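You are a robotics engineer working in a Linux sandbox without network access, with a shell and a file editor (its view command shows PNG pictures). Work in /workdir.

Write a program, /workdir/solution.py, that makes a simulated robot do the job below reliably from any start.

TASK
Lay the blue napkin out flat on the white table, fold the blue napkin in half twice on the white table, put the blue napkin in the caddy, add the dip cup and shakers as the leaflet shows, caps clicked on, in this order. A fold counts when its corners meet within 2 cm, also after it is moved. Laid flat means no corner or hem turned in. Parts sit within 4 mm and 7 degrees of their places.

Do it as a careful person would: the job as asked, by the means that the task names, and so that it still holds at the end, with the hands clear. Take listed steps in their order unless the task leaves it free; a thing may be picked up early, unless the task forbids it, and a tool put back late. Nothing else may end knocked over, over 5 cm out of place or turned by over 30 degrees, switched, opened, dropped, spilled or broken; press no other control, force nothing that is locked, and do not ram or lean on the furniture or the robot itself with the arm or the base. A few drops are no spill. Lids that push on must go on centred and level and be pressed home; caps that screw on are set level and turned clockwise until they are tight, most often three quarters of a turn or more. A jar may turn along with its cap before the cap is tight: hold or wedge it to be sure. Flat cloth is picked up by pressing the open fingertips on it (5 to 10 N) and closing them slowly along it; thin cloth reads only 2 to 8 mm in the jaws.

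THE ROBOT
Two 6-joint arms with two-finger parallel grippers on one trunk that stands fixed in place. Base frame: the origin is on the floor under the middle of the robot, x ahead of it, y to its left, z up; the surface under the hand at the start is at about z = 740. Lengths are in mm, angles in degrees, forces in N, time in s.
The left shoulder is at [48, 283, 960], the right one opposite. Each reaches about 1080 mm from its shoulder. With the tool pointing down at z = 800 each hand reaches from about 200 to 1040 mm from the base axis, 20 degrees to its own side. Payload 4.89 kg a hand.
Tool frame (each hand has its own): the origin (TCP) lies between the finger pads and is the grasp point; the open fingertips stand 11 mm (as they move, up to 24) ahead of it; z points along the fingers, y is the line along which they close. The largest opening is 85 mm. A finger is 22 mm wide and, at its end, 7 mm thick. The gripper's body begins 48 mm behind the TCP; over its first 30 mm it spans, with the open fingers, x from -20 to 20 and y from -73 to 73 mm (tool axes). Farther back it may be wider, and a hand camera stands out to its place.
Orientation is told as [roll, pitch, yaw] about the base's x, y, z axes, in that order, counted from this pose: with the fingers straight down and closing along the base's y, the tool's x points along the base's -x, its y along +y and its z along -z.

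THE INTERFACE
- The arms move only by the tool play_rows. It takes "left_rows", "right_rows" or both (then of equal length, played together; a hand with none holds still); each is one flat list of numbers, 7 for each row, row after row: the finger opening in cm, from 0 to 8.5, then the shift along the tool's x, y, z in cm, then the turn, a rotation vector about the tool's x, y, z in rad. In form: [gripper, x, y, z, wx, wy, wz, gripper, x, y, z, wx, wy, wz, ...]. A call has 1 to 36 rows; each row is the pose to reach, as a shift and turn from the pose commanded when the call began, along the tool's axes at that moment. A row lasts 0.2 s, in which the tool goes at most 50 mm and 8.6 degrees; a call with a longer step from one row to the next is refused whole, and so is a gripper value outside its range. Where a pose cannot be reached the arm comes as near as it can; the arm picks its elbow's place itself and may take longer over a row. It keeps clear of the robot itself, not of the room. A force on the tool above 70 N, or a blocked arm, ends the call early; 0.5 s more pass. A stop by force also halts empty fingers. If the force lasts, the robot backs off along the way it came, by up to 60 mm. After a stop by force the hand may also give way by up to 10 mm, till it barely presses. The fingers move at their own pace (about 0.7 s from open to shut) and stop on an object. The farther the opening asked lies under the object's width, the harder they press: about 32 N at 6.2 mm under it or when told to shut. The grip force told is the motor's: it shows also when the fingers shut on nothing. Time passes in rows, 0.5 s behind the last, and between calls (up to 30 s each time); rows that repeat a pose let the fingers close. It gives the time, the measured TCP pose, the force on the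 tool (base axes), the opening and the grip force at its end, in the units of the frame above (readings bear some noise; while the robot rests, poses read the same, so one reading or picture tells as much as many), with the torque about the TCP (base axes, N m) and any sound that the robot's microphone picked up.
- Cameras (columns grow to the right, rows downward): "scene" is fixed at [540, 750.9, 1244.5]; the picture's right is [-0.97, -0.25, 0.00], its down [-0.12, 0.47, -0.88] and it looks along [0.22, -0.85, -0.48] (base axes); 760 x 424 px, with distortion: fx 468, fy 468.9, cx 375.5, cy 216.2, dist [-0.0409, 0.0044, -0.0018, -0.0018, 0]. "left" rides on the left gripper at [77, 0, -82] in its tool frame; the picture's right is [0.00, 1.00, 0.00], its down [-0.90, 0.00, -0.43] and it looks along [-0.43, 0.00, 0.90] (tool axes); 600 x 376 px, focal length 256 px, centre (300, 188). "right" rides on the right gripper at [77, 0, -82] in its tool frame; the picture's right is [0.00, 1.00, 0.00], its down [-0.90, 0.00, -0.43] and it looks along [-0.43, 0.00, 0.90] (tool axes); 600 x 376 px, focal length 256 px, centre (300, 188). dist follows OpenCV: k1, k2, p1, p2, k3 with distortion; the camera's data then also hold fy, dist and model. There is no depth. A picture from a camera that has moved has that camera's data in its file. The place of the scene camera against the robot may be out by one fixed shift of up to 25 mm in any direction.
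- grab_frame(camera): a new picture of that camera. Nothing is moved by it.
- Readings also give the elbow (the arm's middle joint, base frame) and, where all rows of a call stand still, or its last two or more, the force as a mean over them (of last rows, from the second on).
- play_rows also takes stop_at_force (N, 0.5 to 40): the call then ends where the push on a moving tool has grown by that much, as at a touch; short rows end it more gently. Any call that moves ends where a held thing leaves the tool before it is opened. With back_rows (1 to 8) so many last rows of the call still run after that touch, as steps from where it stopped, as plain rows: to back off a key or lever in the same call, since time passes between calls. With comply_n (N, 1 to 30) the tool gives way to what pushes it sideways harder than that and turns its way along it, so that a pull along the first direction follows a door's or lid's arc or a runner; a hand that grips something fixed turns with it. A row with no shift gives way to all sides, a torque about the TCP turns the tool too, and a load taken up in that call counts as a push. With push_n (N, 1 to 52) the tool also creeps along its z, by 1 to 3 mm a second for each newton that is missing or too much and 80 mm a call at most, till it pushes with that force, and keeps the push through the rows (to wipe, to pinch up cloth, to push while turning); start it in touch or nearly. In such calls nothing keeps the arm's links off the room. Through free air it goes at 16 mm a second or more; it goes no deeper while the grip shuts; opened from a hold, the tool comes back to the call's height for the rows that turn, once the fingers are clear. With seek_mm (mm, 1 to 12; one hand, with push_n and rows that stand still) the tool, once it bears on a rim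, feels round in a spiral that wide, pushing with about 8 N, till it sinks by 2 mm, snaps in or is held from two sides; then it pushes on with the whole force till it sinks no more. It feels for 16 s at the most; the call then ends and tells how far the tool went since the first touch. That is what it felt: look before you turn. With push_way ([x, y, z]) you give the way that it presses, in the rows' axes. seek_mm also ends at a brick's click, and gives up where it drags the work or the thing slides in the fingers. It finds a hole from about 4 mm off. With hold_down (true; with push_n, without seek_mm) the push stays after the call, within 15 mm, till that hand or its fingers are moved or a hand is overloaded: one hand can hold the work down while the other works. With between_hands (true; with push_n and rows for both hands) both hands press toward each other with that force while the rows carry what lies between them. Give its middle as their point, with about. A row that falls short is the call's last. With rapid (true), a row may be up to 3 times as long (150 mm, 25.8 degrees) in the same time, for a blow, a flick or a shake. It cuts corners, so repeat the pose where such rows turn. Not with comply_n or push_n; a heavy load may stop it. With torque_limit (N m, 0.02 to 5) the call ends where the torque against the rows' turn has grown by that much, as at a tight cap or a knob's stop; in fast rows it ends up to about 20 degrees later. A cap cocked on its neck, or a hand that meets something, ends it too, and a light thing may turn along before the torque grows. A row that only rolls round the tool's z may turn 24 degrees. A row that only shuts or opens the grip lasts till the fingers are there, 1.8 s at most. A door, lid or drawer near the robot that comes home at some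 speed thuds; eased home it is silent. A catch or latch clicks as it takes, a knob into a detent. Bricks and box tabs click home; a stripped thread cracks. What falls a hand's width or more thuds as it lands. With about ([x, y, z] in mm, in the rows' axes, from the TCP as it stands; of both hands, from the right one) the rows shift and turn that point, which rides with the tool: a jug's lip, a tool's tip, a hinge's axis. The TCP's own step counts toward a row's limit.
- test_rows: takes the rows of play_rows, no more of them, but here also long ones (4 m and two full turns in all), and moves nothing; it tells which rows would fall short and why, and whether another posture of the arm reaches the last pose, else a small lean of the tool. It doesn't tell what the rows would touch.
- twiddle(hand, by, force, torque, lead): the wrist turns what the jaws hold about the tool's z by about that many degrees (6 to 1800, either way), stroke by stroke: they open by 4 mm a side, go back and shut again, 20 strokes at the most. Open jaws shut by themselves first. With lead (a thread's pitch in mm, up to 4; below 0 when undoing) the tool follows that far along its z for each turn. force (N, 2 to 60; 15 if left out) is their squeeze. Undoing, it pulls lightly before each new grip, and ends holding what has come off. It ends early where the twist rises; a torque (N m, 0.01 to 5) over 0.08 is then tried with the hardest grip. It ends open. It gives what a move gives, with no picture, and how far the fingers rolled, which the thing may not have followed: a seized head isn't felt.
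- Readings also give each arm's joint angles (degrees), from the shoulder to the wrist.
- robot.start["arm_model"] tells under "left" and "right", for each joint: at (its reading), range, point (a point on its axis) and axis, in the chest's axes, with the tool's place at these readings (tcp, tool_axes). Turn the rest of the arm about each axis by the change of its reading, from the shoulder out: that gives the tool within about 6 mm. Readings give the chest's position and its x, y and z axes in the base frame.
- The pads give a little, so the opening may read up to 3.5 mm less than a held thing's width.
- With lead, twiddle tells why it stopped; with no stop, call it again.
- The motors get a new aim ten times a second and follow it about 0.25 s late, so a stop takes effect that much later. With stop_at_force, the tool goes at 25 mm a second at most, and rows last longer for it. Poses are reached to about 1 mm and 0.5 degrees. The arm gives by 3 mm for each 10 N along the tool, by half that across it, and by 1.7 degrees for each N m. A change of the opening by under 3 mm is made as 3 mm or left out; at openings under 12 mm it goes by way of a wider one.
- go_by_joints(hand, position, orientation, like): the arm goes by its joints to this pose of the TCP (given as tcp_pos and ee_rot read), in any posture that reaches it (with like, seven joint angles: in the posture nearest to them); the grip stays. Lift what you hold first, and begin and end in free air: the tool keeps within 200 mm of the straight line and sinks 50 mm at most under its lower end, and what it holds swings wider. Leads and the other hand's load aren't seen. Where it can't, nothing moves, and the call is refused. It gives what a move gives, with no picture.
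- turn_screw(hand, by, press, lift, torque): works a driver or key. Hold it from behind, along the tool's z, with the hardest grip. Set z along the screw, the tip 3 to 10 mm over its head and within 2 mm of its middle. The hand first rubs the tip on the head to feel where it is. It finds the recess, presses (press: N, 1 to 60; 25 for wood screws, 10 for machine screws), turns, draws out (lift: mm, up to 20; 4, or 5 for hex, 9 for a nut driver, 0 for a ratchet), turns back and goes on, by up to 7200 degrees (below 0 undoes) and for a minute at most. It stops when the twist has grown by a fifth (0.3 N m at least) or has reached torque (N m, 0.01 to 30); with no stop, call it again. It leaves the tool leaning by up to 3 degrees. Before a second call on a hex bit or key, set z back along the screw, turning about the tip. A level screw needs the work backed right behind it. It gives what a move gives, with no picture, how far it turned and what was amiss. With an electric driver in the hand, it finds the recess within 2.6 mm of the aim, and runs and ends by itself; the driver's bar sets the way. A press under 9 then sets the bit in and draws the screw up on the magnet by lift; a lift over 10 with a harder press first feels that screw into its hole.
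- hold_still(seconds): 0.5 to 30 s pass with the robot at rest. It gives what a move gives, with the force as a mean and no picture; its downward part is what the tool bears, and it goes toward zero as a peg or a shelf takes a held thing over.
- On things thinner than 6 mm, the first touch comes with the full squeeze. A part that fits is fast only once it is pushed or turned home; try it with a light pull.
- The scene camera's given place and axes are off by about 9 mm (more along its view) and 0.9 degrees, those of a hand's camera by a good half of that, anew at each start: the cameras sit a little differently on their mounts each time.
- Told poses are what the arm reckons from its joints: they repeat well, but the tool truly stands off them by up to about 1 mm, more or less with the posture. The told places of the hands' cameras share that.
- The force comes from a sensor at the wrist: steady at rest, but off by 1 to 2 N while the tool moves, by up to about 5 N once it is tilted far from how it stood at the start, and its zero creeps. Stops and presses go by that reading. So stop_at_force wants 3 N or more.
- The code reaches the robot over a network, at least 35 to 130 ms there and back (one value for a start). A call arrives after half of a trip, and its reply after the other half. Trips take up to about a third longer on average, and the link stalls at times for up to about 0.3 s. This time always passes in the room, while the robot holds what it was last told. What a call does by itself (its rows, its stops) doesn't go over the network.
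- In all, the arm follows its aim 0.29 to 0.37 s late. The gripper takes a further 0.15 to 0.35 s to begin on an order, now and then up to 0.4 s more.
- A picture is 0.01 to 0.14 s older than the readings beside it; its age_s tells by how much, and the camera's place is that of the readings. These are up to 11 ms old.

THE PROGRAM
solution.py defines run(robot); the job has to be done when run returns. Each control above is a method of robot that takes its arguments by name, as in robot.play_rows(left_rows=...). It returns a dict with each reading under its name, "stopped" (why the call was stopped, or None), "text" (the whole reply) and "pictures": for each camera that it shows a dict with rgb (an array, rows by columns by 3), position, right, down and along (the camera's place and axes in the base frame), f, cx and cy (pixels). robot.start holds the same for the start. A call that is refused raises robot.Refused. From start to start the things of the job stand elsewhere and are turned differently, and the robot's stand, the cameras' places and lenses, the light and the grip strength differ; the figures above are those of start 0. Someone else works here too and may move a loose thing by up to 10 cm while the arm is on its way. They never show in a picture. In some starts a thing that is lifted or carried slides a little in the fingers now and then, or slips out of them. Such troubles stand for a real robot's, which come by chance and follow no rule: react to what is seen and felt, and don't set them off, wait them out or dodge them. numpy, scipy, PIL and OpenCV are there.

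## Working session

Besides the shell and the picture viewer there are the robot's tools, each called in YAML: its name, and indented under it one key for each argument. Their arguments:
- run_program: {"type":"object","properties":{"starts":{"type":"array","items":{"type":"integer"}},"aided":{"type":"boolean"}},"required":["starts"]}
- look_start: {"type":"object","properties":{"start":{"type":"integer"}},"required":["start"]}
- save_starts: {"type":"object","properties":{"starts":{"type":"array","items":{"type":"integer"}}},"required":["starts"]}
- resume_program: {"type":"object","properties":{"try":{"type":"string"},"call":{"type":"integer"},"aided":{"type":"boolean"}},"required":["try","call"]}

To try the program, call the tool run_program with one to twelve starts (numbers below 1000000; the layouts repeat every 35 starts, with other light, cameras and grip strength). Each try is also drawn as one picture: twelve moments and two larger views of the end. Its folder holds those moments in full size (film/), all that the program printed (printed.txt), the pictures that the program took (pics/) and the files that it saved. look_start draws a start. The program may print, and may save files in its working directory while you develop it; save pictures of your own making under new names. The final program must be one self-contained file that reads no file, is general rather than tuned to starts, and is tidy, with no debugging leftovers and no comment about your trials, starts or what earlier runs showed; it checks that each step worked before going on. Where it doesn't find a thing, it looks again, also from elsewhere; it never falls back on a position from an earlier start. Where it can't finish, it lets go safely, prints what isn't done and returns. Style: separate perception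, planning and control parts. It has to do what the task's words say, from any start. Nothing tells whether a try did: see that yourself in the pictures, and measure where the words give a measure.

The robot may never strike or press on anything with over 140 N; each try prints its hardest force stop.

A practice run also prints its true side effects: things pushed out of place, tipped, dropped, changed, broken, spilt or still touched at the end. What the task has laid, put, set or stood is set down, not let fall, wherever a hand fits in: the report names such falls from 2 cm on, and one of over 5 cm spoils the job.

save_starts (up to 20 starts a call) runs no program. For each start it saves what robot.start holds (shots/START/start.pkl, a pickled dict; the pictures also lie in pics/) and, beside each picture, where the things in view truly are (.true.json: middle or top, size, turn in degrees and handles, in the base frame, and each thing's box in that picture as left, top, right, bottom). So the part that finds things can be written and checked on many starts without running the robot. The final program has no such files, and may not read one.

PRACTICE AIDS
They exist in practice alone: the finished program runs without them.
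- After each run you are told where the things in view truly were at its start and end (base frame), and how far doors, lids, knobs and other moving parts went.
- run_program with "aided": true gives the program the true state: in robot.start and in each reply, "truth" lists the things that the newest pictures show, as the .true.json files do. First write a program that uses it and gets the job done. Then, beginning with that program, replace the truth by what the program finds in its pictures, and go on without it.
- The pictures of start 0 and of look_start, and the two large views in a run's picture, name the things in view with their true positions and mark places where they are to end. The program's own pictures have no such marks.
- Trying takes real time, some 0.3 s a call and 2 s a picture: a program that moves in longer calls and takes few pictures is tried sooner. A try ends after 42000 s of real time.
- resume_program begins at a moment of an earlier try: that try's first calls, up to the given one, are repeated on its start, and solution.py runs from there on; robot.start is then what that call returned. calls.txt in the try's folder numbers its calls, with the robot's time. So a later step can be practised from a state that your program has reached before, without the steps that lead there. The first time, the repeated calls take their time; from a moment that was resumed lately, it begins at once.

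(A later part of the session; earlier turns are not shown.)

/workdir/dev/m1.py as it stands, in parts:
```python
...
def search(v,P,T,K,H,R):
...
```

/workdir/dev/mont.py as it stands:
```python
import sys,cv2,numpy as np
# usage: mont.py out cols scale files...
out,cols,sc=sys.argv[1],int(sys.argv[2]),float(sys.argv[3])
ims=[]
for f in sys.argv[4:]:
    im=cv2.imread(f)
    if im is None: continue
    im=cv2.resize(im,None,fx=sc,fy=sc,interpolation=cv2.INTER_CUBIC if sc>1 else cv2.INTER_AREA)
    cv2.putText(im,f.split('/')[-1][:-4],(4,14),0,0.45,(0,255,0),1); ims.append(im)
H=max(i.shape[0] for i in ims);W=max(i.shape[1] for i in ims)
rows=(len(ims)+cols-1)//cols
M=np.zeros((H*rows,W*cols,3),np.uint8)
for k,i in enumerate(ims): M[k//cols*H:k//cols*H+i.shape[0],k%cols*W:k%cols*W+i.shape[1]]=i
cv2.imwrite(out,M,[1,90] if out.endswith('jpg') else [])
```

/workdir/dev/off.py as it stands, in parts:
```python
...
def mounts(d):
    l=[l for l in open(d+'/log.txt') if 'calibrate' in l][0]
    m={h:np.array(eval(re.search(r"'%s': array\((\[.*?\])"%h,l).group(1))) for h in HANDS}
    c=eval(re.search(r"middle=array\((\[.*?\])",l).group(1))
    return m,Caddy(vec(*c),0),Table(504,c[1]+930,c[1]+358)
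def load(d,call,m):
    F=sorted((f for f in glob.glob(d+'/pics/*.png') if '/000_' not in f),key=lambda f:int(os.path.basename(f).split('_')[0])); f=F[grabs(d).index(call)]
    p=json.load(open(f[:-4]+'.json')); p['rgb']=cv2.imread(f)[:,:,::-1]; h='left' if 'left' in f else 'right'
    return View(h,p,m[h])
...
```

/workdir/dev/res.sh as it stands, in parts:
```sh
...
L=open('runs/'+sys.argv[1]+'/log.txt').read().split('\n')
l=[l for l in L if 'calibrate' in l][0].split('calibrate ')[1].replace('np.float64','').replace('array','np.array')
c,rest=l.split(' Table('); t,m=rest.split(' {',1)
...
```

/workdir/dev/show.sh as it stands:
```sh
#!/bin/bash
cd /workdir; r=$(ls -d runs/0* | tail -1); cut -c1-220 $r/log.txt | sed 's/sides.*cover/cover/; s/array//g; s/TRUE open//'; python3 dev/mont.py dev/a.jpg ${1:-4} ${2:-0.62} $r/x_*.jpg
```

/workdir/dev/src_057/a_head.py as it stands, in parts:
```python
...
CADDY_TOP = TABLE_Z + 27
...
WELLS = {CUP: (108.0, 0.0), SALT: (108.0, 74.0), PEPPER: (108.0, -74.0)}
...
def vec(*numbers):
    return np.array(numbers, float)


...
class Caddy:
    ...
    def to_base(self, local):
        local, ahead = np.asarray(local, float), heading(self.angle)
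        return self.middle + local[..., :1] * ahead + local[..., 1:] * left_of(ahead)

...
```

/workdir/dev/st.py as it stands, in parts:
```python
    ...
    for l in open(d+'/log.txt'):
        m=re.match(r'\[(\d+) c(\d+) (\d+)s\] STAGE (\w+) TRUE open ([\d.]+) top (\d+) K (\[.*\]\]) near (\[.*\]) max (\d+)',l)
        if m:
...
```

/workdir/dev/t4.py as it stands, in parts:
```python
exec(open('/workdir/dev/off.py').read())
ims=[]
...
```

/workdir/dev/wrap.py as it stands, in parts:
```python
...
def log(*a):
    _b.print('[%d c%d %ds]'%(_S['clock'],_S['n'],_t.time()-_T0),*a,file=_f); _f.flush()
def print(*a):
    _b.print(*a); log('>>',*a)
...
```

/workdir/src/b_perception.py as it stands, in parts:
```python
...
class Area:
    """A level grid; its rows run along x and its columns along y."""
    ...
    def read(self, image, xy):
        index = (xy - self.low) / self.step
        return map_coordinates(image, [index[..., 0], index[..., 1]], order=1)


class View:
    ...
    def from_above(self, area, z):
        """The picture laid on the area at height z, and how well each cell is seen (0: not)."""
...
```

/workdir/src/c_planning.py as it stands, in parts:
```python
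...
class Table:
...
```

```bash
cd /workdir; awk '/STAGE flat/{f=1} f' runs/061_start104/log.txt | grep -v "marks\|end \[\|grip \[" | cut -c1-250 | sed 's/sides.*cover/cover/; s/array//g; s/TRUE open//' | head -32; echo; awk '/STAGE flat/{f=1} f' runs/061_start100/log.txt | cut -c1-250 | sed 's/sides.*cover/cover/; s/array//g; s/TRUE open//' | head -40; python3 dev/mont.py dev/a.jpg 5 0.6 runs/061_start100/x_*.jpg
```

```text
[403 c199 770s] STAGE flat  0.97 top 754 K [[848, -69, 754], [521, -63, 741], [514, 262, 741], [836, 261, 748]] near [327, 325, 322, 322] max 470
[415 c205 791s] wipe ('left', ([563. , 206.7]), ([537. , 157.6]), 0) ('right', ([563. , -13.3]), ([537. , -62.4]), 0)
[422 c210 798s] napkin [655.   48.5] size [335.8 336. ] ang 1 cover 0.976  0.98 top 754 K [[823, -116, 754], [497, -109, 736], [489, 212, 733], [816, 216, 748]] near [327, 321, 321, 327] max 469
[426 c211 801s] front 503 [[495.0, -113.0], [821.0, -115.0], [817.0, 216.0], [490.0, 213.0]]
[439 c215 828s] tips [([500. , 183.4]), ([500. , -82.7])]
[445 c218 868s] see_far_corner left [751.7 216.1] [757.7 216.1] [[758, -117, 754], [673, -108, 810], [673, 211, 825], [755, 214, 748]]
[445 c219 870s] see_far_corner right [ 756.1 -115. ] [ 763.1 -118. ] [[758, -117, 754], [673, -108, 810], [673, 211, 824], [755, 214, 748]]
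[448 c220 885s] tips [(([742.4, 182.1]), ([0, 0])), (([752.1, -84. ]), ([0, 0]))]
[453 c225 902s] turn_page
[462 c230 910s] napkin [682.2  48.3] size [166.5 343. ] ang 0 cover 0.485  0.50 top 755 K [[767, -118, 750], [756, -111, 755], [761, 213, 749], [762, 214, 747]] near [14, 14, 2, 2] max 332
[467 c231 913s] STAGE F1  0.50 top 755 K [[767, -118, 750], [756, -111, 755], [761, 213, 749], [762, 214, 747]] near [14, 14, 2, 2] max 332
[482 c237 960s] wipe ('left', ([681.9, 153.3]), ([553.5,  47.6]), -90) ('right', ([682.6, -56.7]), ([763.5,  47.6]), 90)
[492 c242 967s] napkin [657.5  46.8] size [339. 167.] ang 0 cover 0.489  0.50 top 755 K [[825, 131, 750], [818, 120, 755], [492, 126, 749], [492, 128, 748]] near [14, 14, 2, 2] max 333
[496 c243 970s] front 503 [[489.0, -35.0], [826.0, -34.0], [823.0, 129.0], [492.0, 129.0]]
[509 c247 990s] tips [([500. ,  99.3]), ([500. ,  -4.7])]
[515 c250 1018s] see_far_corner left [757.7 129.3] [757.7 123.3] [[761, 125, 750], [753, 114, 755], [695, 127, 823], [692, 129, 821]]
[515 c251 1019s] see_far_corner right [761.  -33.7] [757.  -38.7] [[761, 125, 750], [753, 114, 755], [694, 127, 823], [692, 129, 821]]
[517 c252 1031s] tips [(([751.4,  94.3]), ([-6,  0])), (([754. ,  -9.7]), ([6, 0]))]
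[522 c257 1046s] turn_page
[532 c262 1052s] napkin [694.9  36.2] size [167.8 171.6] ang 3 cover 0.248  0.26 top 755 K [[766, 129, 744], [762, 123, 744], [771, 124, 746], [772, 125, 748]] near [7, 7, 2, 2] max 11
[546 c271 1063s] napkin [693.8  36.7] size [168.7 167.9] ang 3 cover 0.245  0.26 top 755 K [[766, 129, 744], [762, 123, 744], [771, 124, 746], [772, 125, 748]] near [7, 7, 2, 2] max 11
[546 c271 1063s] STAGE F2  0.26 top 755 K [[766, 129, 744], [762, 123, 744], [771, 124, 746], [772, 125, 748]] near [7, 7, 2, 2] max 11
[550 c272 1066s]    note: play_rows left hand out of reach, approached as far as the arm can: row 12 (row 12: the arm would meet the other arm; short by 44.0 mm and 0.0 degrees)
[550 c272 1066s] >> trying again: a hand fell short of its way
[561 c276 1072s] recover
[566 c280 1076s] napkin [695.1  36.1] size [167.2 173.2] ang 3 cover 0.248  0.26 top 755 K [[766, 129, 744], [762, 123, 744], [771, 124, 746], [772, 125, 748]] near [7, 7, 2, 2] max 11
[584 c285 1132s] shut ('left', 4.3)
[585 c286 1137s] pinch ('left', ([626.9, -44.2]), -39, 3.2)
[598 c291 1201s] napkin [649.7 255.9] size [167.6 204.1] ang 28 cover 0.227  0.23 top 784 K [[628, 139, 741], [643, 135, 741], [689, 158, 746], [678, 160, 742]] near [16, 16, 12, 12] max 64
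[621 c298 1261s] shut ('left', 2.9)
[622 c299 1264s] pinch ('left', ([642.1, 152.4]), 9, 2.3)
[635 c304 1317s] napkin [664.7 193.5] size [162.9 337. ] ang -13 cover 0.376  0.38 top 778 K [[627, 318, 771], [659, 331, 761], [556, 46, 743], [604, 43, 742]] near [36, 36, 48, 48] max 304

[518 c236 1056s] STAGE flat  0.99 top 753 K [[509, -166, 741], [839, -149, 747], [832, 178, 748], [501, 166, 743]] near [330, 327, 327, 331] max 472
[532 c243 1082s] wipe ('left', ([551. , 112.6]), ([536.8, 110. ]), 2) ('right', ([ 557.2, -107.3]), ([ 536.8, -110. ]), 2)
[539 c248 1088s] napkin [655.8   1.3] size [330.4 333.1] ang 1 cover 0.955  0.97 top 752 K [[492, -167, 730], [823, -158, 746], [819, 172, 748], [488, 163, 740]] near [330, 330, 330, 330] max 471
[544 c249 1090s] front 503 [[501.0, -163.0], [821.0, -162.0], [819.0, 167.0], [489.0, 166.0]]
[557 c253 1110s] tips [([499.8, 135.6]), ([ 499.8, -133.4])]
[557 c254 1110s] grip [1.6, 2.9] [[497, -162, 759], [817, -160, 746], [813, 171, 748], [485, 156, 758]]
[563 c256 1137s] see_far_corner left [753.6 167.2] [749.6 170.2] [[696, -155, 820], [752, -161, 746], [750, 170, 747], [679, 158, 825]]
[563 c257 1138s] see_far_corner right [ 755.8 -161.8] [ 750.8 -163.8] [[696, -155, 820], [752, -161, 746], [750, 170, 747], [679, 158, 825]]
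[565 c258 1147s] tips [(([736.3, 137.7]), ([0, 0])), (([ 739.8, -131.3]), ([0, 0]))]
[565 c259 1147s] end [1.6, 1.9] [[751, -157, 762], [756, -162, 747], [752, 169, 748], [736, 157, 769]]
[565 c260 1148s] end [1.6, 1.9] [[751, -157, 762], [756, -162, 747], [752, 169, 748], [736, 157, 769]]
[570 c263 1160s] turn_page
[580 c268 1166s] napkin [678.   -3.2] size [165.9 344.1] ang 0 cover 0.475  0.50 top 758 K [[766, -161, 751], [761, -162, 746], [755, 170, 741], [761, 157, 748]] near [7, 7, 16, 16] max 332
[584 c269 1169s] STAGE F1  0.50 top 758 K [[766, -161, 751], [761, -162, 746], [755, 170, 741], [761, 157, 748]] near [7, 7, 16, 16] max 332
[602 c276 1206s] wipe ('left', ([677.2, 101.8]), ([763.9,   0. ]), -90) ('right', ([ 678.8, -108.2]), ([553.9,   0. ]), 90)
[612 c281 1212s] napkin [661.6  -0. ] size [341.3 170.7] ang 1 cover 0.492  0.50 top 758 K [[500, -88, 751], [500, -84, 746], [831, -77, 741], [818, -84, 748]] near [6, 6, 16, 16] max 331
[616 c282 1215s] front 503 [[498.0, -85.0], [830.0, -82.0], [828.0, 84.0], [492.0, 77.0]]
[629 c286 1234s] tips [([499.8,  47.1]), ([499.8, -54.7])]
[629 c287 1235s] grip [1.9, 1.9] [[496, -88, 748], [496, -82, 746], [830, -75, 741], [818, -82, 749]]
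[635 c289 1258s] see_far_corner left [763.4  84.2] [763.4  81.2] [[705, -83, 811], [699, -79, 808], [767, -77, 742], [756, -82, 747]]
[635 c290 1259s] see_far_corner right [765.3 -81.8] [765.3 -77.8] [[705, -83, 811], [699, -79, 809], [767, -77, 742], [756, -82, 747]]
[638 c291 1269s] tips [(([763. ,  52.6]), ([-6,  0])), (([766.8, -49.2]), ([6, 0]))]
[638 c292 1269s] end [1.9, 1.9] [[776, -78, 756], [756, -72, 753], [770, -78, 740], [762, -83, 743]]
[638 c293 1270s] end [1.9, 1.9] [[776, -78, 756], [756, -72, 753], [770, -78, 740], [762, -83, 743]]
[643 c296 1288s] turn_page
[653 c301 1295s] napkin [703.5   4.1] size [176.4 171.4] ang -2 cover 0.255  0.27 top 758 K [[787, -87, 743], [782, -80, 754], [770, -77, 741], [762, -83, 741]] near [14, 14, 10, 10] max 25
[668 c310 1305s] napkin [701.8   3.2] size [175.7 168.5] ang -3 cover 0.248  0.27 top 758 K [[787, -87, 743], [782, -80, 754], [770, -77, 741], [762, -83, 741]] near [14, 14, 10, 10] max 25
[668 c310 1305s] STAGE F2  0.27 top 758 K [[787, -87, 743], [782, -80, 754], [770, -77, 741], [762, -83, 741]] near [14, 14, 10, 10] max 25
[682 c317 1330s] wipe ('right', ([681.8,   4.2]), ([550.7,   0. ]), -3)
[691 c322 1337s] napkin [573.3  -3.3] size [173. 169.] ang -0 cover 0.248  0.27 top 757 K [[659, -86, 743], [654, -79, 755], [642, -77, 741], [634, -83, 741]] near [15, 15, 10, 10] max 25
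[709 c327 1365s] tips [([499.8,  51.2]), ([499.8, -55.8])]
[709 c328 1366s] grip [3.1, 8.4] [[658, -79, 743], [650, -73, 755], [639, -74, 741], [631, -80, 743]]
[719 c330 1429s] tips [(([ 712.5, -309.6]), ([-18.,  -4.])), (([ 713.1, -416.6]), ([6., 0.]))]
[719 c331 1430s] end [3.6, 2.4] [[546, -402, 781], [575, -441, 750], [589, -449, 746], [567, -407, 762]]
[719 c332 1431s] end [3.6, 2.4] [[546, -402, 781], [575, -441, 750], [589, -449, 746], [567, -407, 762]]
[724 c335 1454s] lay_in_tray
[739 c344 1465s] napkin [ 653.  -361.5] size [199.3 181.4] ang -7 cover 0.268  0.28 top 779 K [[547, -403, 779], [579, -443, 750], [594, -449, 746], [568, -408, 762]] near [27, 17, 17, 27] max 74
[739 c344 1465s] STAGE T  0.28 top 779 K [[547, -403, 779], [579, -443, 750], [594, -449, 746], [568, -408, 762]] near [27, 17, 17, 27] max 74
[739 c344 1465s] >> done: the napkin folded in the caddy
[756 c357 1497s] see_parts True 565.7756355802844 [('sha', 712, 305), ('sal', 560, 411), ('dip', 561, 314), ('sha', 800, 351), ('pep', 655, 405)]
```

View /workdir/dev/a.jpg

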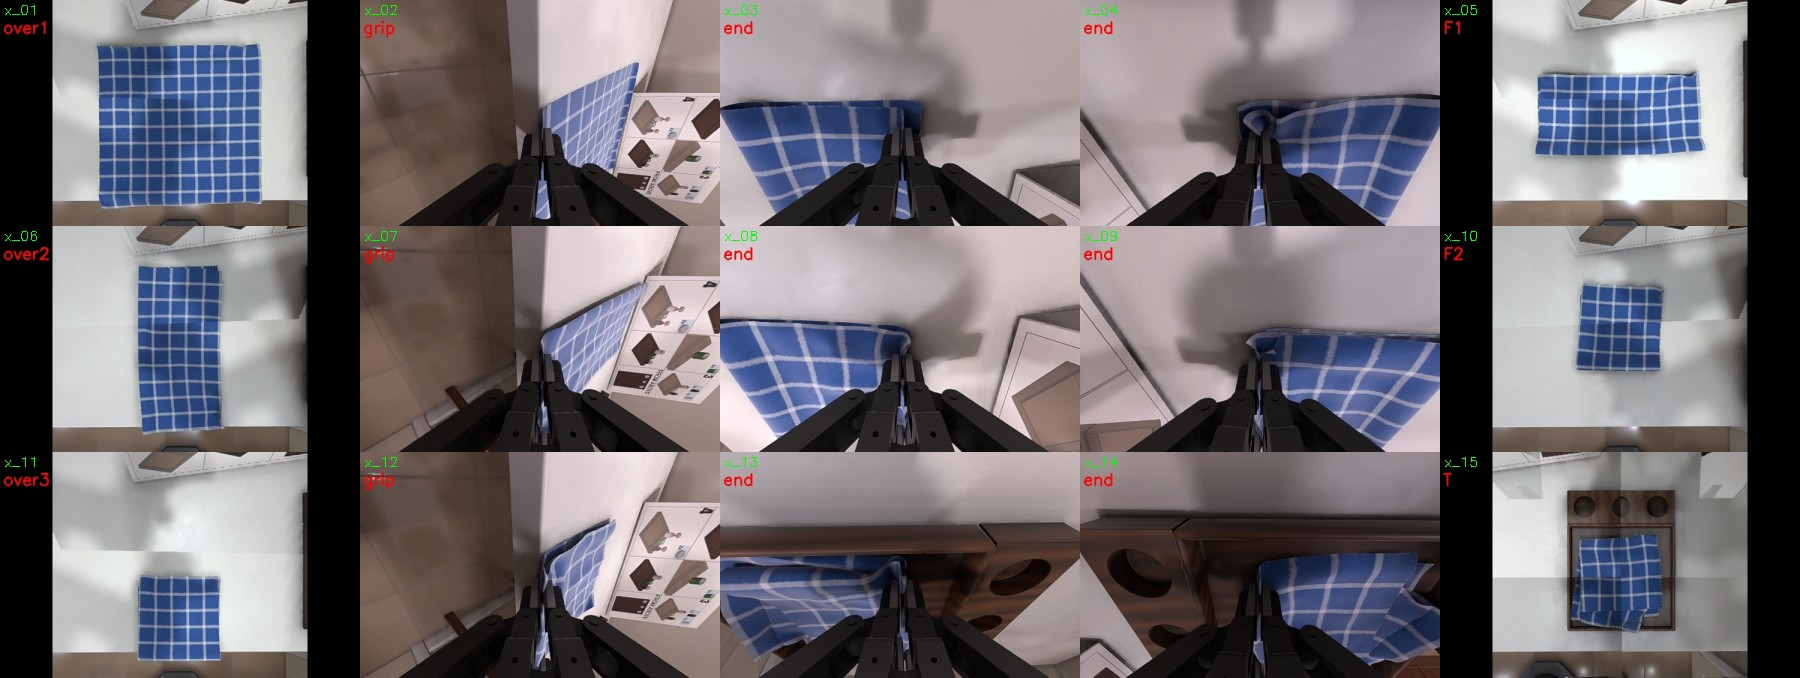

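```bash
cd /workdir; cat > dev/sg.py <<'E'
import sys,glob,re
import numpy as np
np.set_printoptions(linewidth=250,suppress=True)
def K(l): return np.array(eval(re.search(r'(\[\[\d+, -?\d+, \d+\], \[.*?\]\])',l).group(1)),float)
f=lambda v:'(%3d,%3d)'%tuple(np.round(v[:2]))
for pre in sys.argv[1:]:
  for d in sorted(glob.glob('/workdir/runs/%s_*'%pre)):
    n=0; o=''
    for l in open(d+'/log.txt'):
        if 'STAGE flat' in l:
            if o: print(d[-3:],o)
            k=K(l); near=np.argsort(k[:,0])[:2]; far=np.argsort(k[:,0])[2:]
            near=near[np.argsort(-k[near,1])]; far=far[np.argsort(-k[far,1])]; o=''; n=0
        elif '] front' in l: front=float(l.split('front ')[1].split()[0])
        elif '] grip' in l:
            n+=1; k=K(l); w=re.search(r'grip (\[.*?\])',l).group(1)
            if n==1: o+='w%s ov %2d %2d '%(w,*(front-(k[far,0]-330)))
            if n==2:
                top=np.argsort(k[:,0])[:2]; bot=np.argsort(k[:,0])[2:]
                o+='w%s ov %2d '%(w,front-(k[bot,0].max()-330))
            if n==3: o+='w%s ov %2d '%(w,front-(k[:,0].mean()-163))
        elif 'STAGE F1' in l: k=K(l); o+='F1 L%s R%s | '%(f(k[near[0]]-k[far[0]]),f(k[near[1]]-k[far[1]]))
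        elif 'STAGE F2' in l: k=K(l); o+='F2 %s max %s | '%(f(k[top].mean(0)-k[bot].mean(0)),l.split()[-1])
        elif 'STAGE T' in l: k=K(l); o+='T %s max %s'%(f((k[top].mean(0)-k[bot].mean(0))*[-1,1,1]),l.split()[-1])
    print(d[-3:],o)
E
python3 dev/sg.py 061
```

```text
100 w[1.6, 2.9] ov 20 16 F1 L(  6,-13) R(  5,  1) | w[1.9, 1.9] ov  3 F2 ( 18, -4) max 25 | w[3.1, 8.4] ov 21 T ( 18,  6) max 74
101 w[1.6, 1.6] ov 15 22 F1 L(  5, -4) R(  4,  3) | w[2.3, 2.0] ov  9 F2 ( 12,  2) max 15 | w[11.2, 3.2] ov 26 T (  0, -9) max 10
102 w[1.5, 1.5] ov  9 14 F1 L(  1,  2) R(  6, -1) | w[1.9, 1.9] ov 15 F2 (  8,  5) max 12 | w[3.4, 3.0] ov 25 T (  1,  3) max 9
103 w[1.6, 1.6] ov 11 14 F1 L(  1, -1) R(  6,  2) | w[1.9, 1.9] ov 14 F2 (  7,  7) max 17 | w[2.8, 3.1] ov 24 T (  2,  5) max 11
104 w[1.6, 1.6] ov 17 10 F1 L( -1, -1) R(-11,  7) | w[2.0, 2.0] ov 10 F2 (  8, -2) max 11 | 
104 w[1.6, 1.6] ov 14 10 F1 L(-23,  0) R(-25, -1) | w[2.0, 2.3] ov 13 F2 (  4, -9) max 35 | 
104 w[1.6, 1.6] ov 15 13 F1 L( -5, -1) R( -2,  3) | 
104 w[1.6, 1.6] ov 18 14 F1 L(-13,-10) R(  0,  6) | w[2.3, 2.0] ov 11 F2 ( 11, -7) max 26 | 
104 w[1.6, 1.6] ov 48 12 F1 L(-58,  4) R(-12, 21) | 
105 w[1.6, 1.6] ov  9 22 F1 L( -2, -8) R(  1,  1) | w[2.0, 2.0] ov 11 F2 ( 12,  0) max 17 | w[10.8, 3.6] ov 27 T (  0, -8) max 13
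106 w[1.6, 1.6] ov 11  9 F1 L(-10, -3) R(  3, -1) | w[2.4, 2.0] ov 12 F2 (  8,  2) max 17 | w[4.0, 3.6] ov 25 T (  3,  2) max 6
107 w[1.6, 1.6] ov  9 13 F1 L( -2,  1) R(  8,  2) | w[2.0, 2.4] ov 13 F2 ( 10, 10) max 22 | w[5.2, 4.0] ov 22 T (  2,  6) max 8
109 w[1.6, 1.6] ov  9 29 F1 L( -4, -1) R(  0, -1) | w[2.0, 2.0] ov 12 F2 (  3,  6) max 13 | w[8.4, 3.6] ov 21 T (  0,  5) max 7
110 w[1.6, 1.6] ov  8 21 F1 L(-10,  1) R(  0, -1) | w[2.3, 2.0] ov 12 F2 ( -2,  0) max 9 | w[3.2, 3.6] ov 21 T (  0,  5) max 10
111 w[1.5, 1.5] ov  6 13 F1 L( -1,  0) R( -1,  1) | w[2.4, 2.0] ov 10 F2 ( 10,  0) max 14 | w[10.8, 3.3] ov 27 T (  3, -4) max 8
121 w[2.1, 1.6] ov 20  9 F1 L(-11, -3) R( -1,  3) | w[2.1, 2.1] ov 10 F2 (  8, -4) max 17 | w[5.3, 4.4] ov 25 T ( -4,  0) max 9
```

```bash
cd /workdir; for s in 106 110 111 105 121; do echo == $s; awk '/STAGE T/{f=1} f' runs/061_start$s/log.txt | grep -v "STAGE\|not found\|see_parts False" | cut -c1-170 | sed 's/array//g; s/np.float64//g' | head -$([ $s = 121 ] && echo 60 || echo 24) | tail -$([ $s = 121 ] && echo 36 || echo 24); done
```

```text
== 106
[595 c280 1217s] >> done: the napkin folded in the caddy
[611 c293 1236s] see_parts True 565.0271112104876 [('dip', 650, 430), ('sal', 550, 412), ('sha', 573, 316), ('pep', 728, 314), ('sha', 815, 423)]
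[619 c295 1241s] pinpoint dip cup [648.2 430.9] err[-1.8 -2.1] z762 tilt0
[625 c298 1244s] >> trying again: the dip cup is not in the fingers
[641 c312 1262s] see_parts True 565.0271112104876 [('dip', 703, 465), ('sha', 573, 315), ('sal', 550, 411), ('sha', 815, 422), ('pep', 728, 314)]
[649 c314 1266s] pinpoint dip cup [702.4 466.5] err[-1.6 -2.5] z762 tilt0
[667 c321 1280s] set_down left dip cup [673.4 -97. ] 0 err[-2.6  0. ] z762 tilt0
[671 c323 1282s] see_caddy [ 688.3 -365.1] 0.1
[679 c326 1286s] pinpoint dip cup [675.2 -96.5] err[-0.8  0.5] z762 tilt0
[700 c338 1307s]    note: play_rows the right tool went since the first touch: [0.0, -2.5, -10.2]
[700 c338 1307s]    note: play_rows stopped in row 6 (right hand): it sank and bears again, or is held from two sides; the commanded pose is now the measured one
[704 c340 1309s] insert dip cup err[ -4.7 -20.9] z786 tilt91
[708 c342 1312s] see_caddy [ 691.  -366.5] -0.87
[711 c344 1314s] pinpoint dip cup None 
[713 c346 1316s] pinpoint dip cup None 
[713 c346 1316s] >> trying again: the dip cup is not seen in its place
[1132 c500 2306s] recover
[1132 c500 2306s] >> stopped: 5 tries were not enough for the dip cup seated. Not done: the dip cup seated, the salt shaker seated, the pepper shaker seated, the cap on t
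[1132 c500 2306s] END TRUE open 0.25 top 758 K [[573, -442, 747], [577, -441, 748], [576, -444, 750], [574, -441, 746]] near [2, 4, 4, 2] max 5
== 110
[535 c267 1143s] >> done: the napkin folded in the caddy
[552 c280 1162s] see_parts True 517.6713930348421 [('dip', 549, 433), ('sha', 744, 317), ('sal', 583, 294), ('pep', 631, 387), ('sha', 667, 299)]
[559 c282 1167s] pinpoint dip cup [548.  434.9] err[-2.  -2.1] z762 tilt0
[566 c285 1170s] >> trying again: the dip cup is not in the fingers
[581 c299 1188s] see_parts True 517.6713930348421 [('sha', 744, 318), ('dip', 556, 353), ('sal', 584, 294), ('pep', 631, 388), ('sha', 667, 299)]
[589 c301 1193s] pinpoint dip cup [554.3 353.7] err[-1.7 -0.3] z762 tilt0
[610 c311 1208s] set_down left dip cup [ 672.4 -146.3] -25 err[-0.6 -0.3] z762 tilt0
[612 c313 1210s] see_caddy [ 689.  -414.7] 0.29
[620 c316 1215s] pinpoint dip cup [ 672.7 -144.5] err[-0.3  1.5] z762 tilt0
[652 c324 1264s]    note: play_rows the right tool went since the first touch: [1.3, -3.1, -3.5]
[655 c326 1266s] insert dip cup err[-1.   4.8] z770 tilt0
[658 c328 1269s] see_caddy [ 689.7 -415.9] -0.77
[662 c330 1271s] pinpoint dip cup [ 798.1 -418.1] err[0.1 0.9] z770 tilt0
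[662 c330 1271s] >> done: the dip cup seated
[666 c332 1273s] see_caddy [ 689.7 -415.8] -0.76
[670 c334 1276s] pinpoint salt shaker [583.9 296.6] err[-1.1  1.6] z775 tilt0
[695 c344 1298s]    note: play_rows the right tool went since the first touch: [0.4, 1.0, -17.3]
[695 c344 1298s]    note: play_rows stopped in row 6 (right hand): it sank and bears again, or is held from two sides; the commanded pose is now the measured one
[698 c346 1299s] insert salt shaker err[-0.3  1.8] z783 tilt0
[701 c348 1302s] see_caddy [ 689.6 -415.9] -0.68
[705 c350 1304s] pinpoint salt shaker [ 798.2 -343.7] err[-0.8  1.3] z783 tilt0
[705 c350 1304s] >> done: the salt shaker seated
[710 c353 1308s] pinpoint pepper shaker [631.6 388.2] err[-1.4 -1.8] z775 tilt0
[728 c361 1321s] set_down left pepper shaker [ 672.4 -146.3] 0 err[-1.6 -0.3] z775 tilt0
== 111
[495 c238 1094s] >> done: the napkin folded in the caddy
[512 c251 1112s] see_parts True 568.2316961648696 [('sha', 761, 431), ('pep', 625, 385), ('dip', 728, 317), ('sha', 547, 329), ('sal', 640, 306)]
[521 c253 1117s] pinpoint dip cup [728.7 316.7] err[0.7 0.7] z762 tilt0
[541 c263 1133s] set_down left dip cup [672.9 -97.8] 0 err[-0.1 -0.8] z762 tilt0
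[544 c265 1135s] see_caddy [ 688.8 -365.3] -0.42
[551 c268 1140s] pinpoint dip cup [673.1 -98.1] err[ 0.1 -1.1] z762 tilt0
[560 c273 1144s] >> trying again: the dip cup is not in the fingers
[579 c288 1165s] see_parts True 568.2316961648696 [('sha', 760, 431), ('pep', 625, 385), ('dip', 698, -26), ('sal', 640, 305), ('sha', 547, 329)]
[588 c290 1170s] see_caddy [ 688.7 -365.8] -0.43
[594 c293 1174s] pinpoint dip cup [699.8 -28.2] err[ 0.8 -1.2] z762 tilt0
[616 c305 1192s]    note: play_rows the right tool went since the first touch: [-0.7, -0.9, -15.8]
[616 c305 1192s]    note: play_rows stopped in row 6 (right hand): it sank and bears again, or is held from two sides; the commanded pose is now the measured one
[619 c307 1194s] insert dip cup err[-0.3 -0.6] z770 tilt0
[622 c309 1197s] see_caddy [ 688.5 -365.9] -0.46
[626 c311 1200s] pinpoint dip cup [ 797.1 -367.8] err[ 0.1 -1.8] z770 tilt0
[626 c311 1200s] >> done: the dip cup seated
[632 c314 1204s] pinpoint salt shaker [641.2 305.7] err[1.2 0.7] z775 tilt0
[649 c321 1215s] set_down left salt shaker [672.9 -97.8] -50 err[-0.1  0.2] z775 tilt0
[652 c323 1218s] see_caddy [ 688.7 -366.1] -0.51
[660 c326 1222s] pinpoint salt shaker [673.2 -98.6] err[ 0.2 -0.6] z775 tilt0
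[681 c339 1238s] insert salt shaker err[-0.7 -1. ] z783 tilt0
[685 c341 1240s] see_caddy [ 688.3 -366. ] -0.46
[688 c343 1243s] pinpoint salt shaker [ 798.2 -292.4] err[ 0.2 -0.4] z783 tilt0
[688 c343 1243s] >> done: the salt shaker seated
== 105
[508 c255 1077s] >> done: the napkin folded in the caddy
[525 c268 1096s] see_parts True 567.9978251556156 [('sha', 549, 391), ('dip', 657, 426), ('sal', 707, 344), ('pep', 833, 334), ('sha', 610, 313)]
[533 c270 1100s] pinpoint dip cup [656.8 426.8] err[-0.2  0.8] z762 tilt0
[553 c280 1116s] set_down left dip cup [673.6 -97. ] -20 err[-0.4 -0. ] z762 tilt0
[556 c282 1118s] see_caddy [ 688.9 -364.9] -0.39
[564 c285 1123s] pinpoint dip cup [674.  -97.2] err[ 0.  -0.2] z762 tilt0
[582 c295 1138s] insert dip cup err[-0.1  0.4] z770 tilt0
[586 c297 1141s] see_caddy [ 689.1 -364.7] -0.41
[589 c299 1144s] pinpoint dip cup [ 797.1 -366.2] err[ 0.1 -0.2] z770 tilt0
[589 c299 1144s] >> done: the dip cup seated
[596 c302 1148s] pinpoint salt shaker [707.1 343.4] err[0.1 0.4] z775 tilt0
[613 c309 1161s] set_down left salt shaker [673.6 -97. ] 0 err[ 1.6 -0. ] z775 tilt0
[616 c311 1163s] see_caddy [ 689.  -364.8] -0.39
[623 c314 1168s] pinpoint salt shaker [672.1 -96.9] err[0.1 0.1] z775 tilt0
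[658 c325 1224s]    note: play_rows the right tool went since the first touch: [-9.3, -0.5, -0.6]
[662 c327 1227s] insert salt shaker err[9.5 1.4] z783 tilt0
[666 c329 1229s] see_caddy [ 681.4 -368.2] -0.07
[669 c331 1232s] pinpoint salt shaker [ 788.5 -293. ] err[0.5 0. ] z783 tilt0
[669 c331 1232s] >> done: the salt shaker seated
[676 c334 1236s] pinpoint pepper shaker None 
[678 c336 1238s] pinpoint pepper shaker None 
[678 c336 1238s] >> trying again: the pepper shaker is no longer where it was seen
[692 c350 1256s] see_parts True 567.9978251556156 [('dip', 797, -366), ('sal', 788, -292), ('sha', 549, 390), ('sha', 610, 313), ('pep', 910, 322)]
[701 c352 1260s] pinpoint pepper shaker [908.6 321.9] err[0.6 0.9] z775 tilt0
== 121
[859 c413 1443s] pinpoint pepper shaker [655.  432.5] err[0.  2.5] z775 tilt0
[878 c420 1456s] set_down left pepper shaker [673.9 -47.1] 0 err[-1.1 -0.1] z775 tilt0
[881 c422 1458s] see_caddy [ 689.6 -315.2] -0.07
[888 c425 1463s] pinpoint pepper shaker [675.5 -45.4] err[0.5 1.6] z775 tilt0
[922 c432 1507s]    note: play_rows the right tool went since the first touch: [1.6, -1.0, -0.4]
[926 c434 1510s] insert pepper shaker err[-0.5  1.6] z783 tilt0
[930 c436 1513s] see_caddy [ 690.7 -315.6] -0.13
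[934 c438 1515s] pinpoint pepper shaker [ 799.  -390.3] err[1.  0.7] z783 tilt0
[934 c438 1515s] >> done: the pepper shaker seated
[940 c441 1519s] pinpoint shaker cap [573.2 368.4] err[-0.8  2.4] z748 tilt0
[953 c448 1528s]    note: play_rows stopped in row 9 (left hand): the held thing left the tool; the commanded pose is now the measured one
[953 c448 1528s] >> trying again: stopped in row 9 (left hand): the held thing left the tool; the commanded pose is now the measured one
[969 c462 1558s] see_parts True 623.9368796268259 [('dip', 797, -314), ('sal', 798, -241), ('pep', 798, -390), ('sha', 596, 257), ('sha', 725, 391)]
[978 c464 1563s] see_caddy [ 690.8 -315.6] -0.15
[984 c467 1567s] pinpoint shaker cap [599.7 255.7] err[0.7 0.7] z748 tilt0
[1007 c477 1584s] insert shaker cap err[0.  0.1] z817 tilt0
[1011 c479 1587s] see_caddy [ 690.7 -315.8] -0.16
[1014 c481 1589s] pinpoint shaker cap [ 799.7 -241.2] err[0.7 0.8] z817 tilt0
[1018 c483 1592s] see_caddy [ 690.7 -315.7] -0.16
[1022 c485 1594s] pinpoint shaker cap [ 799.9 -241. ] err[0.9 1. ] z817 tilt0
[1028 c488 1599s]    note: play_rows heard: snap
[1029 c489 1600s] press_cap 1 err[0.9 1. ] z816 tilt0
[1029 c489 1600s] >> done: the cap on the salt shaker
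[1036 c492 1605s] pinpoint shaker cap [725.6 391. ] err[-1.4  2. ] z748 tilt0
[1056 c501 1619s] set_down left shaker cap [673.9 -47.1] 0 err[-1.1 -0.1] z748 tilt0
[1059 c503 1622s] see_caddy [ 690.8 -315.8] -0.19
[1067 c506 1626s] pinpoint shaker cap [676.1 -46.3] err[1.1 0.7] z748 tilt0
[1087 c514 1641s] insert shaker cap err[-0.5 -0.2] z817 tilt0
[1091 c516 1644s] see_caddy [ 690.8 -315.5] -0.18
[1094 c518 1646s] pinpoint shaker cap [ 799.6 -389.1] err[0.6 0.9] z817 tilt0
[1098 c520 1649s] see_caddy [ 691.1 -315.5] -0.16
[1102 c522 1651s] pinpoint shaker cap [ 799.5 -389.2] err[0.5 0.8] z817 tilt0
[1108 c525 1656s]    note: play_rows heard: snap
[1109 c526 1657s] press_cap 2 err[0.5 1.8] z816 tilt0
[1109 c526 1657s] >> done: the cap on the pepper shaker
[1113 c527 1659s] END TRUE open 0.26 top 760 K [[578, -231, 747], [579, -232, 748], [577, -230, 749], [586, -230, 746]] near [2, 2, 2, 8] max 9
```

```bash
cd /workdir; sed -n '326,341p' runs/061_start106/calls.txt | cut -c1-200; ls runs/061_start106/ | tr '\n' ' ' | cut -c1-600; ls runs/061_start106/pics | wc -l; ls runs/061_start106/pics | grep png | tr '\n' ' ' | cut -c1-2500
```

```text
326 679.3 s grab_frame
327 680.9 s play_rows
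328 683.9 s play_rows
329 684.8 s play_rows
330 685.7 s play_rows
331 686.8 s play_rows
332 688.7 s play_rows
333 693.1 s play_rows
334 694.0 s play_rows
335 694.9 s play_rows
336 695.8 s play_rows
337 696.8 s play_rows
338 700.8 s play_rows
339 702.5 s play_rows
340 704.5 s play_rows
341 708.0 s play_rows
calls.txt film film.png log.txt nap_023.jpg nap_028.jpg nap_064.jpg nap_093.jpg nap_105.jpg nap_120.jpg nap_137.jpg nap_148.jpg nap_160.jpg nap_170.jpg nap_185.jpg nap_205.jpg nap_218.jpg nap_238.jpg nap_247.jpg nap_258.jpg nap_280.jpg pics printed.txt solution.py x_01.jpg x_02.jpg x_03.jpg x_04.jpg x_05.jpg x_06.jpg x_07.jpg x_08.jpg x_09.jpg x_10.jpg x_11.jpg x_12.jpg x_13.jpg x_14.jpg x_15.jpg 
346
000_left.png 000_right.png 000_scene.png 004_right.png 006_right.png 009_right.png 011_right.png 014_right.png 018_left.png 020_left.png 023_left.png 027_right.png 030_right.png 034_left.png 036_left.png 040_left.png 042_left.png 045_left.png 047_left.png 049_left.png 052_left.png 055_left.png 068_left.png 079_left.png 082_left.png 086_left.png 088_left.png 090_left.png 092_left.png 095_left.png 097_left.png 100_left.png 102_left.png 104_left.png 106_left.png 109_left.png 111_left.png 114_left.png 116_left.png 129_right.png 131_right.png 146_left.png 148_left.png 166_right.png 168_right.png 179_right.png 181_right.png 192_right.png 194_right.png 203_right.png 205_right.png 220_right.png 222_right.png 229_left.png 231_left.png 232_right.png 234_left.png 235_right.png 241_right.png 244_right.png 256_left.png 258_left.png 265_left.png 267_left.png 268_right.png 270_left.png 271_right.png 277_right.png 279_right.png 283_right.png 285_right.png 287_right.png 289_right.png 299_left.png 301_left.png 307_left.png 311_left.png 312_right.png 318_right.png 320_right.png 322_right.png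 324_right.png 327_left.png 329_left.png 332_left.png 334_left.png 336_left.png 338_left.png 340_left.png 347_left.png 349_left.png 351_left.png 354_left.png 356_left.png 358_left.png 360_left.png 370_right.png 373_right.png 390_right.png 392_right.png 394_right.png 399_left.png 401_left.png 403_left.png 405_left.png 407_left.png 409_left.png 411_left.png 413_left.png 415_left.png 418_left.png 420_left.png 422_left.png 425_right.png 427_right.png 429_right.png 431_right.png 433_right.png 435_right.png 439_left.png 441_left.png 443_left.png 445_left.png 447_left.png 449_left.png 452_left.png 454_left.png 456_left.png 458_left.png 460_left.png 462_left.png 464_left.png 466_left.png 468_left.png 470_left.png 472_left.png 474_left.png 478_right.png 480_right.png 482_right.png 484_right.png 486_right.png 488_right.png 491_left.png 494_left.png 496_left.png 498_left.png 500_left.png 502_left.png 504_left.png 506_left.png 508_left.png 510_left.png 512_left.png 514_left.png 517_left.png 519_left.png 521_left.png 523_left.png 525_left.png 527_left.png 530_right.png 532_right.png 534_right.png 536_right.png 538_right.png 540_right.png 544_left.png 546_left.png 548_left.png 550_left.png 552_left.png 554_left.png 
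```

```bash
cd /workdir; cat dev/off.py | head -40; r=runs/061_start106; ls $r/pics/39[0-4]*; python3 dev/mont.py dev/a.jpg 3 1.0 $r/pics/370_right.png $r/pics/373_right.png $r/pics/390_right.png $r/pics/392_right.png runs/061_start107/pics/$(ls runs/061_start107/pics | grep right.png | sed -n 1p) ; grep -n "pinpoint pepper\|insert pep" runs/061_start107/log.txt
```

```text
# offline helpers: load a run's pictures
import pickle,glob,time,json,re,os,sys
exec(''.join(open(f).read() for f in sorted(glob.glob('/workdir/src/[a-e]_*.py'))))
np.set_printoptions(precision=1,suppress=True,linewidth=220)
class S: pass
def grabs(d): return [int(l.split()[0]) for l in open(d+'/calls.txt') if 'grab_frame' in l]
def mounts(d):
    l=[l for l in open(d+'/log.txt') if 'calibrate' in l][0]
    m={h:np.array(eval(re.search(r"'%s': array\((\[.*?\])"%h,l).group(1))) for h in HANDS}
    c=eval(re.search(r"middle=array\((\[.*?\])",l).group(1))
    return m,Caddy(vec(*c),0),Table(504,c[1]+930,c[1]+358)
def load(d,call,m):
    F=sorted((f for f in glob.glob(d+'/pics/*.png') if '/000_' not in f),key=lambda f:int(os.path.basename(f).split('_')[0])); f=F[grabs(d).index(call)]
    p=json.load(open(f[:-4]+'.json')); p['rgb']=cv2.imread(f)[:,:,::-1]; h='left' if 'left' in f else 'right'
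    return View(h,p,m[h])
def scene_at(d,call,z=742,n=2):
    m,c,t=mounts(d); G=grabs(d); i=G.index(call); V=[load(d,k,m) for k in G[i-n+1:i+1]]
    s=S(); s.table=t; s.caddy=c; s.parts=[]; y=V[0].position[1]; s.views=V
    s.area=Area((496,y-420),(1044,y+420)); s.napkin=find_napkin(V,s.area,z); return s
def picture(s,z=742):
    P,W=map(np.array,zip(*(v.from_above(s.area,z) for v in s.views)))
    return np.take_along_axis(P,W.argmax(0)[None,:,:,None],0)[0].clip(0,255).astype(np.uint8)[:,:,::-1].copy()
def px(s,p): return tuple(int(v) for v in (p-s.area.low)[::-1])
def crop(s,im,text,w=480,h=400):
    c=int(np.clip(s.napkin.middle[1]-s.area.low[1]-w/2,0,im.shape[1]-w)); im=im[:h,c:c+w][::-1,::-1].copy()
    cv2.putText(im,text,(4,20),0,0.7,(0,0,255),2); return im
def sheet(ims,cols,sc,out='dev/a.jpg'):
    ims=[cv2.resize(i,None,fx=sc,fy=sc,interpolation=cv2.INTER_AREA) for i in ims]
    while len(ims)%cols: ims.append(ims[0]*0)
    cv2.imwrite(out,np.vstack([np.hstack(ims[i:i+cols]) for i in range(0,len(ims),cols)]),[1,88])
def draw_pinch(s,im,pose,col=(0,0,255)):
    c=left_of(heading(pose.yaw)); a=heading(pose.yaw)
    for g in(-1,1): cv2.line(im,px(s,pose.xy+g*c*(pose.opening/2+3)-11*a),px(s,pose.xy+g*c*(pose.opening/2+3)+11*a),col,5)
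runs/061_start106/pics/390_right.json
runs/061_start106/pics/390_right.png
runs/061_start106/pics/392_right.json
runs/061_start106/pics/392_right.png
runs/061_start106/pics/394_right.json
runs/061_start106/pics/394_right.png
5:[79 c43 96s] pinpoint pepper shaker [586.5 121.1] err[-0.5  0.1] z775 tilt0
84:[664 c318 1272s] pinpoint pepper shaker [584.2 403.2] err[-0.8  1.2] z775 tilt0
87:[693 c331 1292s] pinpoint pepper shaker [673.9 -95.1] err[0.9 1.9] z775 tilt0
90:[716 c342 1311s] insert pepper shaker err[0.1 1.4] z783 tilt0
92:[723 c346 1316s] pinpoint pepper shaker None 
93:[725 c348 1317s] pinpoint pepper shaker None 
```

View /workdir/dev/a.jpg

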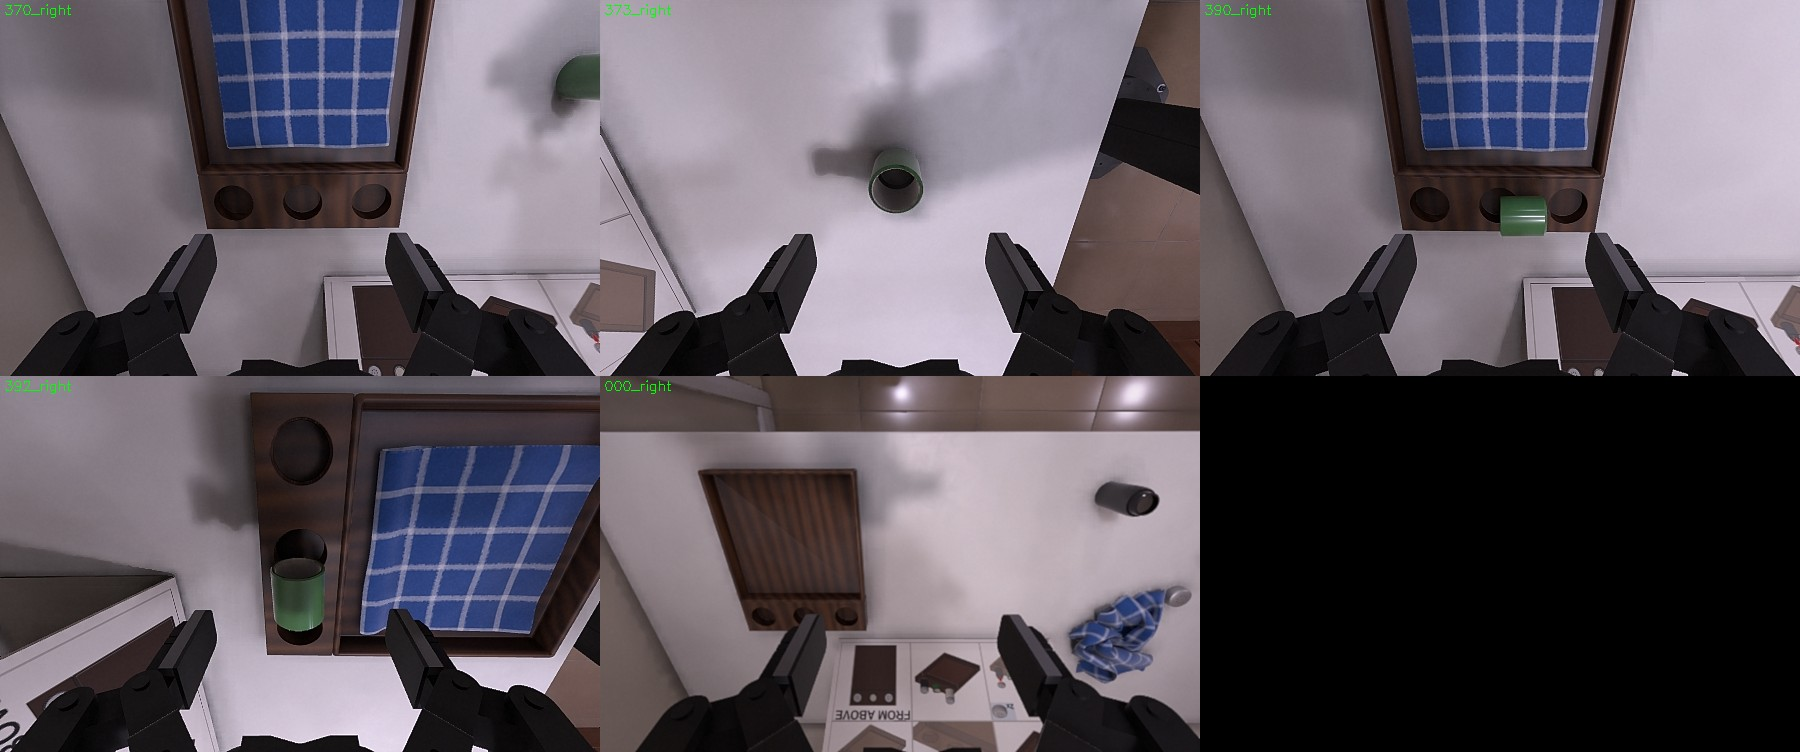

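```bash
cd /workdir; cat > /tmp/w.py <<'E'
exec(open('/workdir/dev/off.py').read())
d='/workdir/runs/061_start106'; m,c,t=mounts(d)
v=load(d,344,m); a=Area((750,-480),(850,-250),0.2); im=v.from_above(a,CADDY_TOP)[0]
im=(255*(im/255).clip(0,1)**0.5).astype(np.uint8)[:,:,::-1].copy()
cad=Caddy(vec(691.5,-366.7),-0.9)
for w in WELLS.values():
    for r in (20,24): cv2.circle(im,tuple(int(x) for x in ((cad.to_base(w)-a.low)/0.2)[::-1]),int(r*5),(0,255,0),1)
d='/workdir/runs/061_start107'; m,c,t=mounts(d)
v=load(d,346,m); im2=v.from_above(a,818)[0]; im2=(255*(im2/255).clip(0,1)**0.5).astype(np.uint8)[:,:,::-1].copy()
cv2.imwrite('/workdir/dev/a.jpg',np.vstack([im,im2]))
for d in sorted(glob.glob('/workdir/runs/061_*')):
    L=open(d+'/log.txt').read().split('\n'); l=[l for l in L if 'calibrate' in l][0]
    print(d[-3:],re.sub(r'array|np.float64|Table.*?\) \{','',l.split('calibrate')[1])[:150],[l.split('see_caddy')[1] for l in L if 'see_caddy' in l][:1])
E
python3 /tmp/w.py
```

```text
100  Caddy(middle=([ 688.8, -365.2]), angle=(0.2758240432035781)) 'left': ([-5. ,  1.4, -4.8,  0.1,  0.4, -0.2]), 'right': ([ 0.2,  0. ,  0.5, -0.4,  0.1, [' [ 688.9 -365.5] 0.27']
101  Caddy(middle=([ 689.1, -465.3]), angle=(-0.10541261447421454)) 'left': ([-1.6,  3.6,  2.7, -0.4, -0.1, -0.2]), 'right': ([  1.2,   0.4, -21.1,   0.4, [' [ 689.1 -465.4] -0.17']
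102  Caddy(middle=([ 688.7, -365.1]), angle=(0.17932186877042286)) 'left': ([-0.5, -1.7, -0.5, -0.4,  0. ,  0. ]), 'right': ([ 1. , -0.7,  2. , -0.1,  0.  [' [ 688.7 -364.9] 0.14']
103  Caddy(middle=([ 688.7, -364.6]), angle=(-0.03350262956734702)) 'left': ([  5.7,   4.5, -10.4,  -0.2,  -0.2,  -0.3]), 'right': ([ 1.9, -0.7, 12.5, -0. [' [ 688.9 -364.8] -0.11']
104  Caddy(middle=([ 689. , -265.4]), angle=(-0.06663905493180754)) 'left': ([-1.3, -6.1,  3.7,  0.1, -0.3,  0.8]), 'right': ([-0.9,  0.2, -8.1, -0.2,  0. []
105  Caddy(middle=([ 688.6, -365. ]), angle=(-0.30266655275663296)) 'left': ([-0.9, -0.1, 12.7,  0.6,  0.3, -0. ]), 'right': ([-2.2,  4.7, -2.3,  0.3, -0. [' [ 688.9 -364.9] -0.39']
106  Caddy(middle=([ 688.4, -365. ]), angle=(0.12005984605687647)) 'left': ([-0.6,  3.2, -0.7, -0.1,  0.5, -0.2]), 'right': ([ 0.9,  0.6, -9.2, -0.1, -0.3 [' [ 688.3 -365.1] 0.1']
107  Caddy(middle=([ 690.1, -364.9]), angle=(0.2482973262272806)) 'left': ([-3.1, -1.1, -3.6, -0.1, -0.2, -0.6]), 'right': ([-5.1, -2.6, -9.5, -0.3, -0. , [' [ 689.8 -365. ] 0.21']
109  Caddy(middle=([ 688.2, -366.1]), angle=(0.06359880780559206)) 'left': ([-0.5, -0.5,  6.9, -0.5,  0.2,  0. ]), 'right': ([-5.9,  3.6, -2.2, -0.3,  0.7 [' [ 688.7 -366.4] 0.07']
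110  Caddy(middle=([ 688.4, -414.3]), angle=(0.37287718662902913)) 'left': ([-3.3,  0.5, -0.1, -0.3,  0.2, -0.5]), 'right': ([4.3, 0.2, 5.6, 0.3, 0.3, 0.1 [' [ 689.  -414.7] 0.29']
111  Caddy(middle=([ 688.9, -365.8]), angle=(-0.3546069910392722)) 'left': ([ -1.9,  -1.8, -12.7,  -1. ,  -0.2,   0.2]), 'right': ([-1.5, -2.1, -3.9,  0.3 [' [ 688.8 -365.3] -0.42']
121  Caddy(middle=([ 689.9, -315.1]), angle=(-0.04460967241340392)) 'left': ([ 3.6, -2.2,  2.2, -0.1, -0.1,  0.3]), 'right': ([ 2.9, -1.1, -3.3, -0.1,  1. [' [ 689.7 -315.1] -0.09']
```

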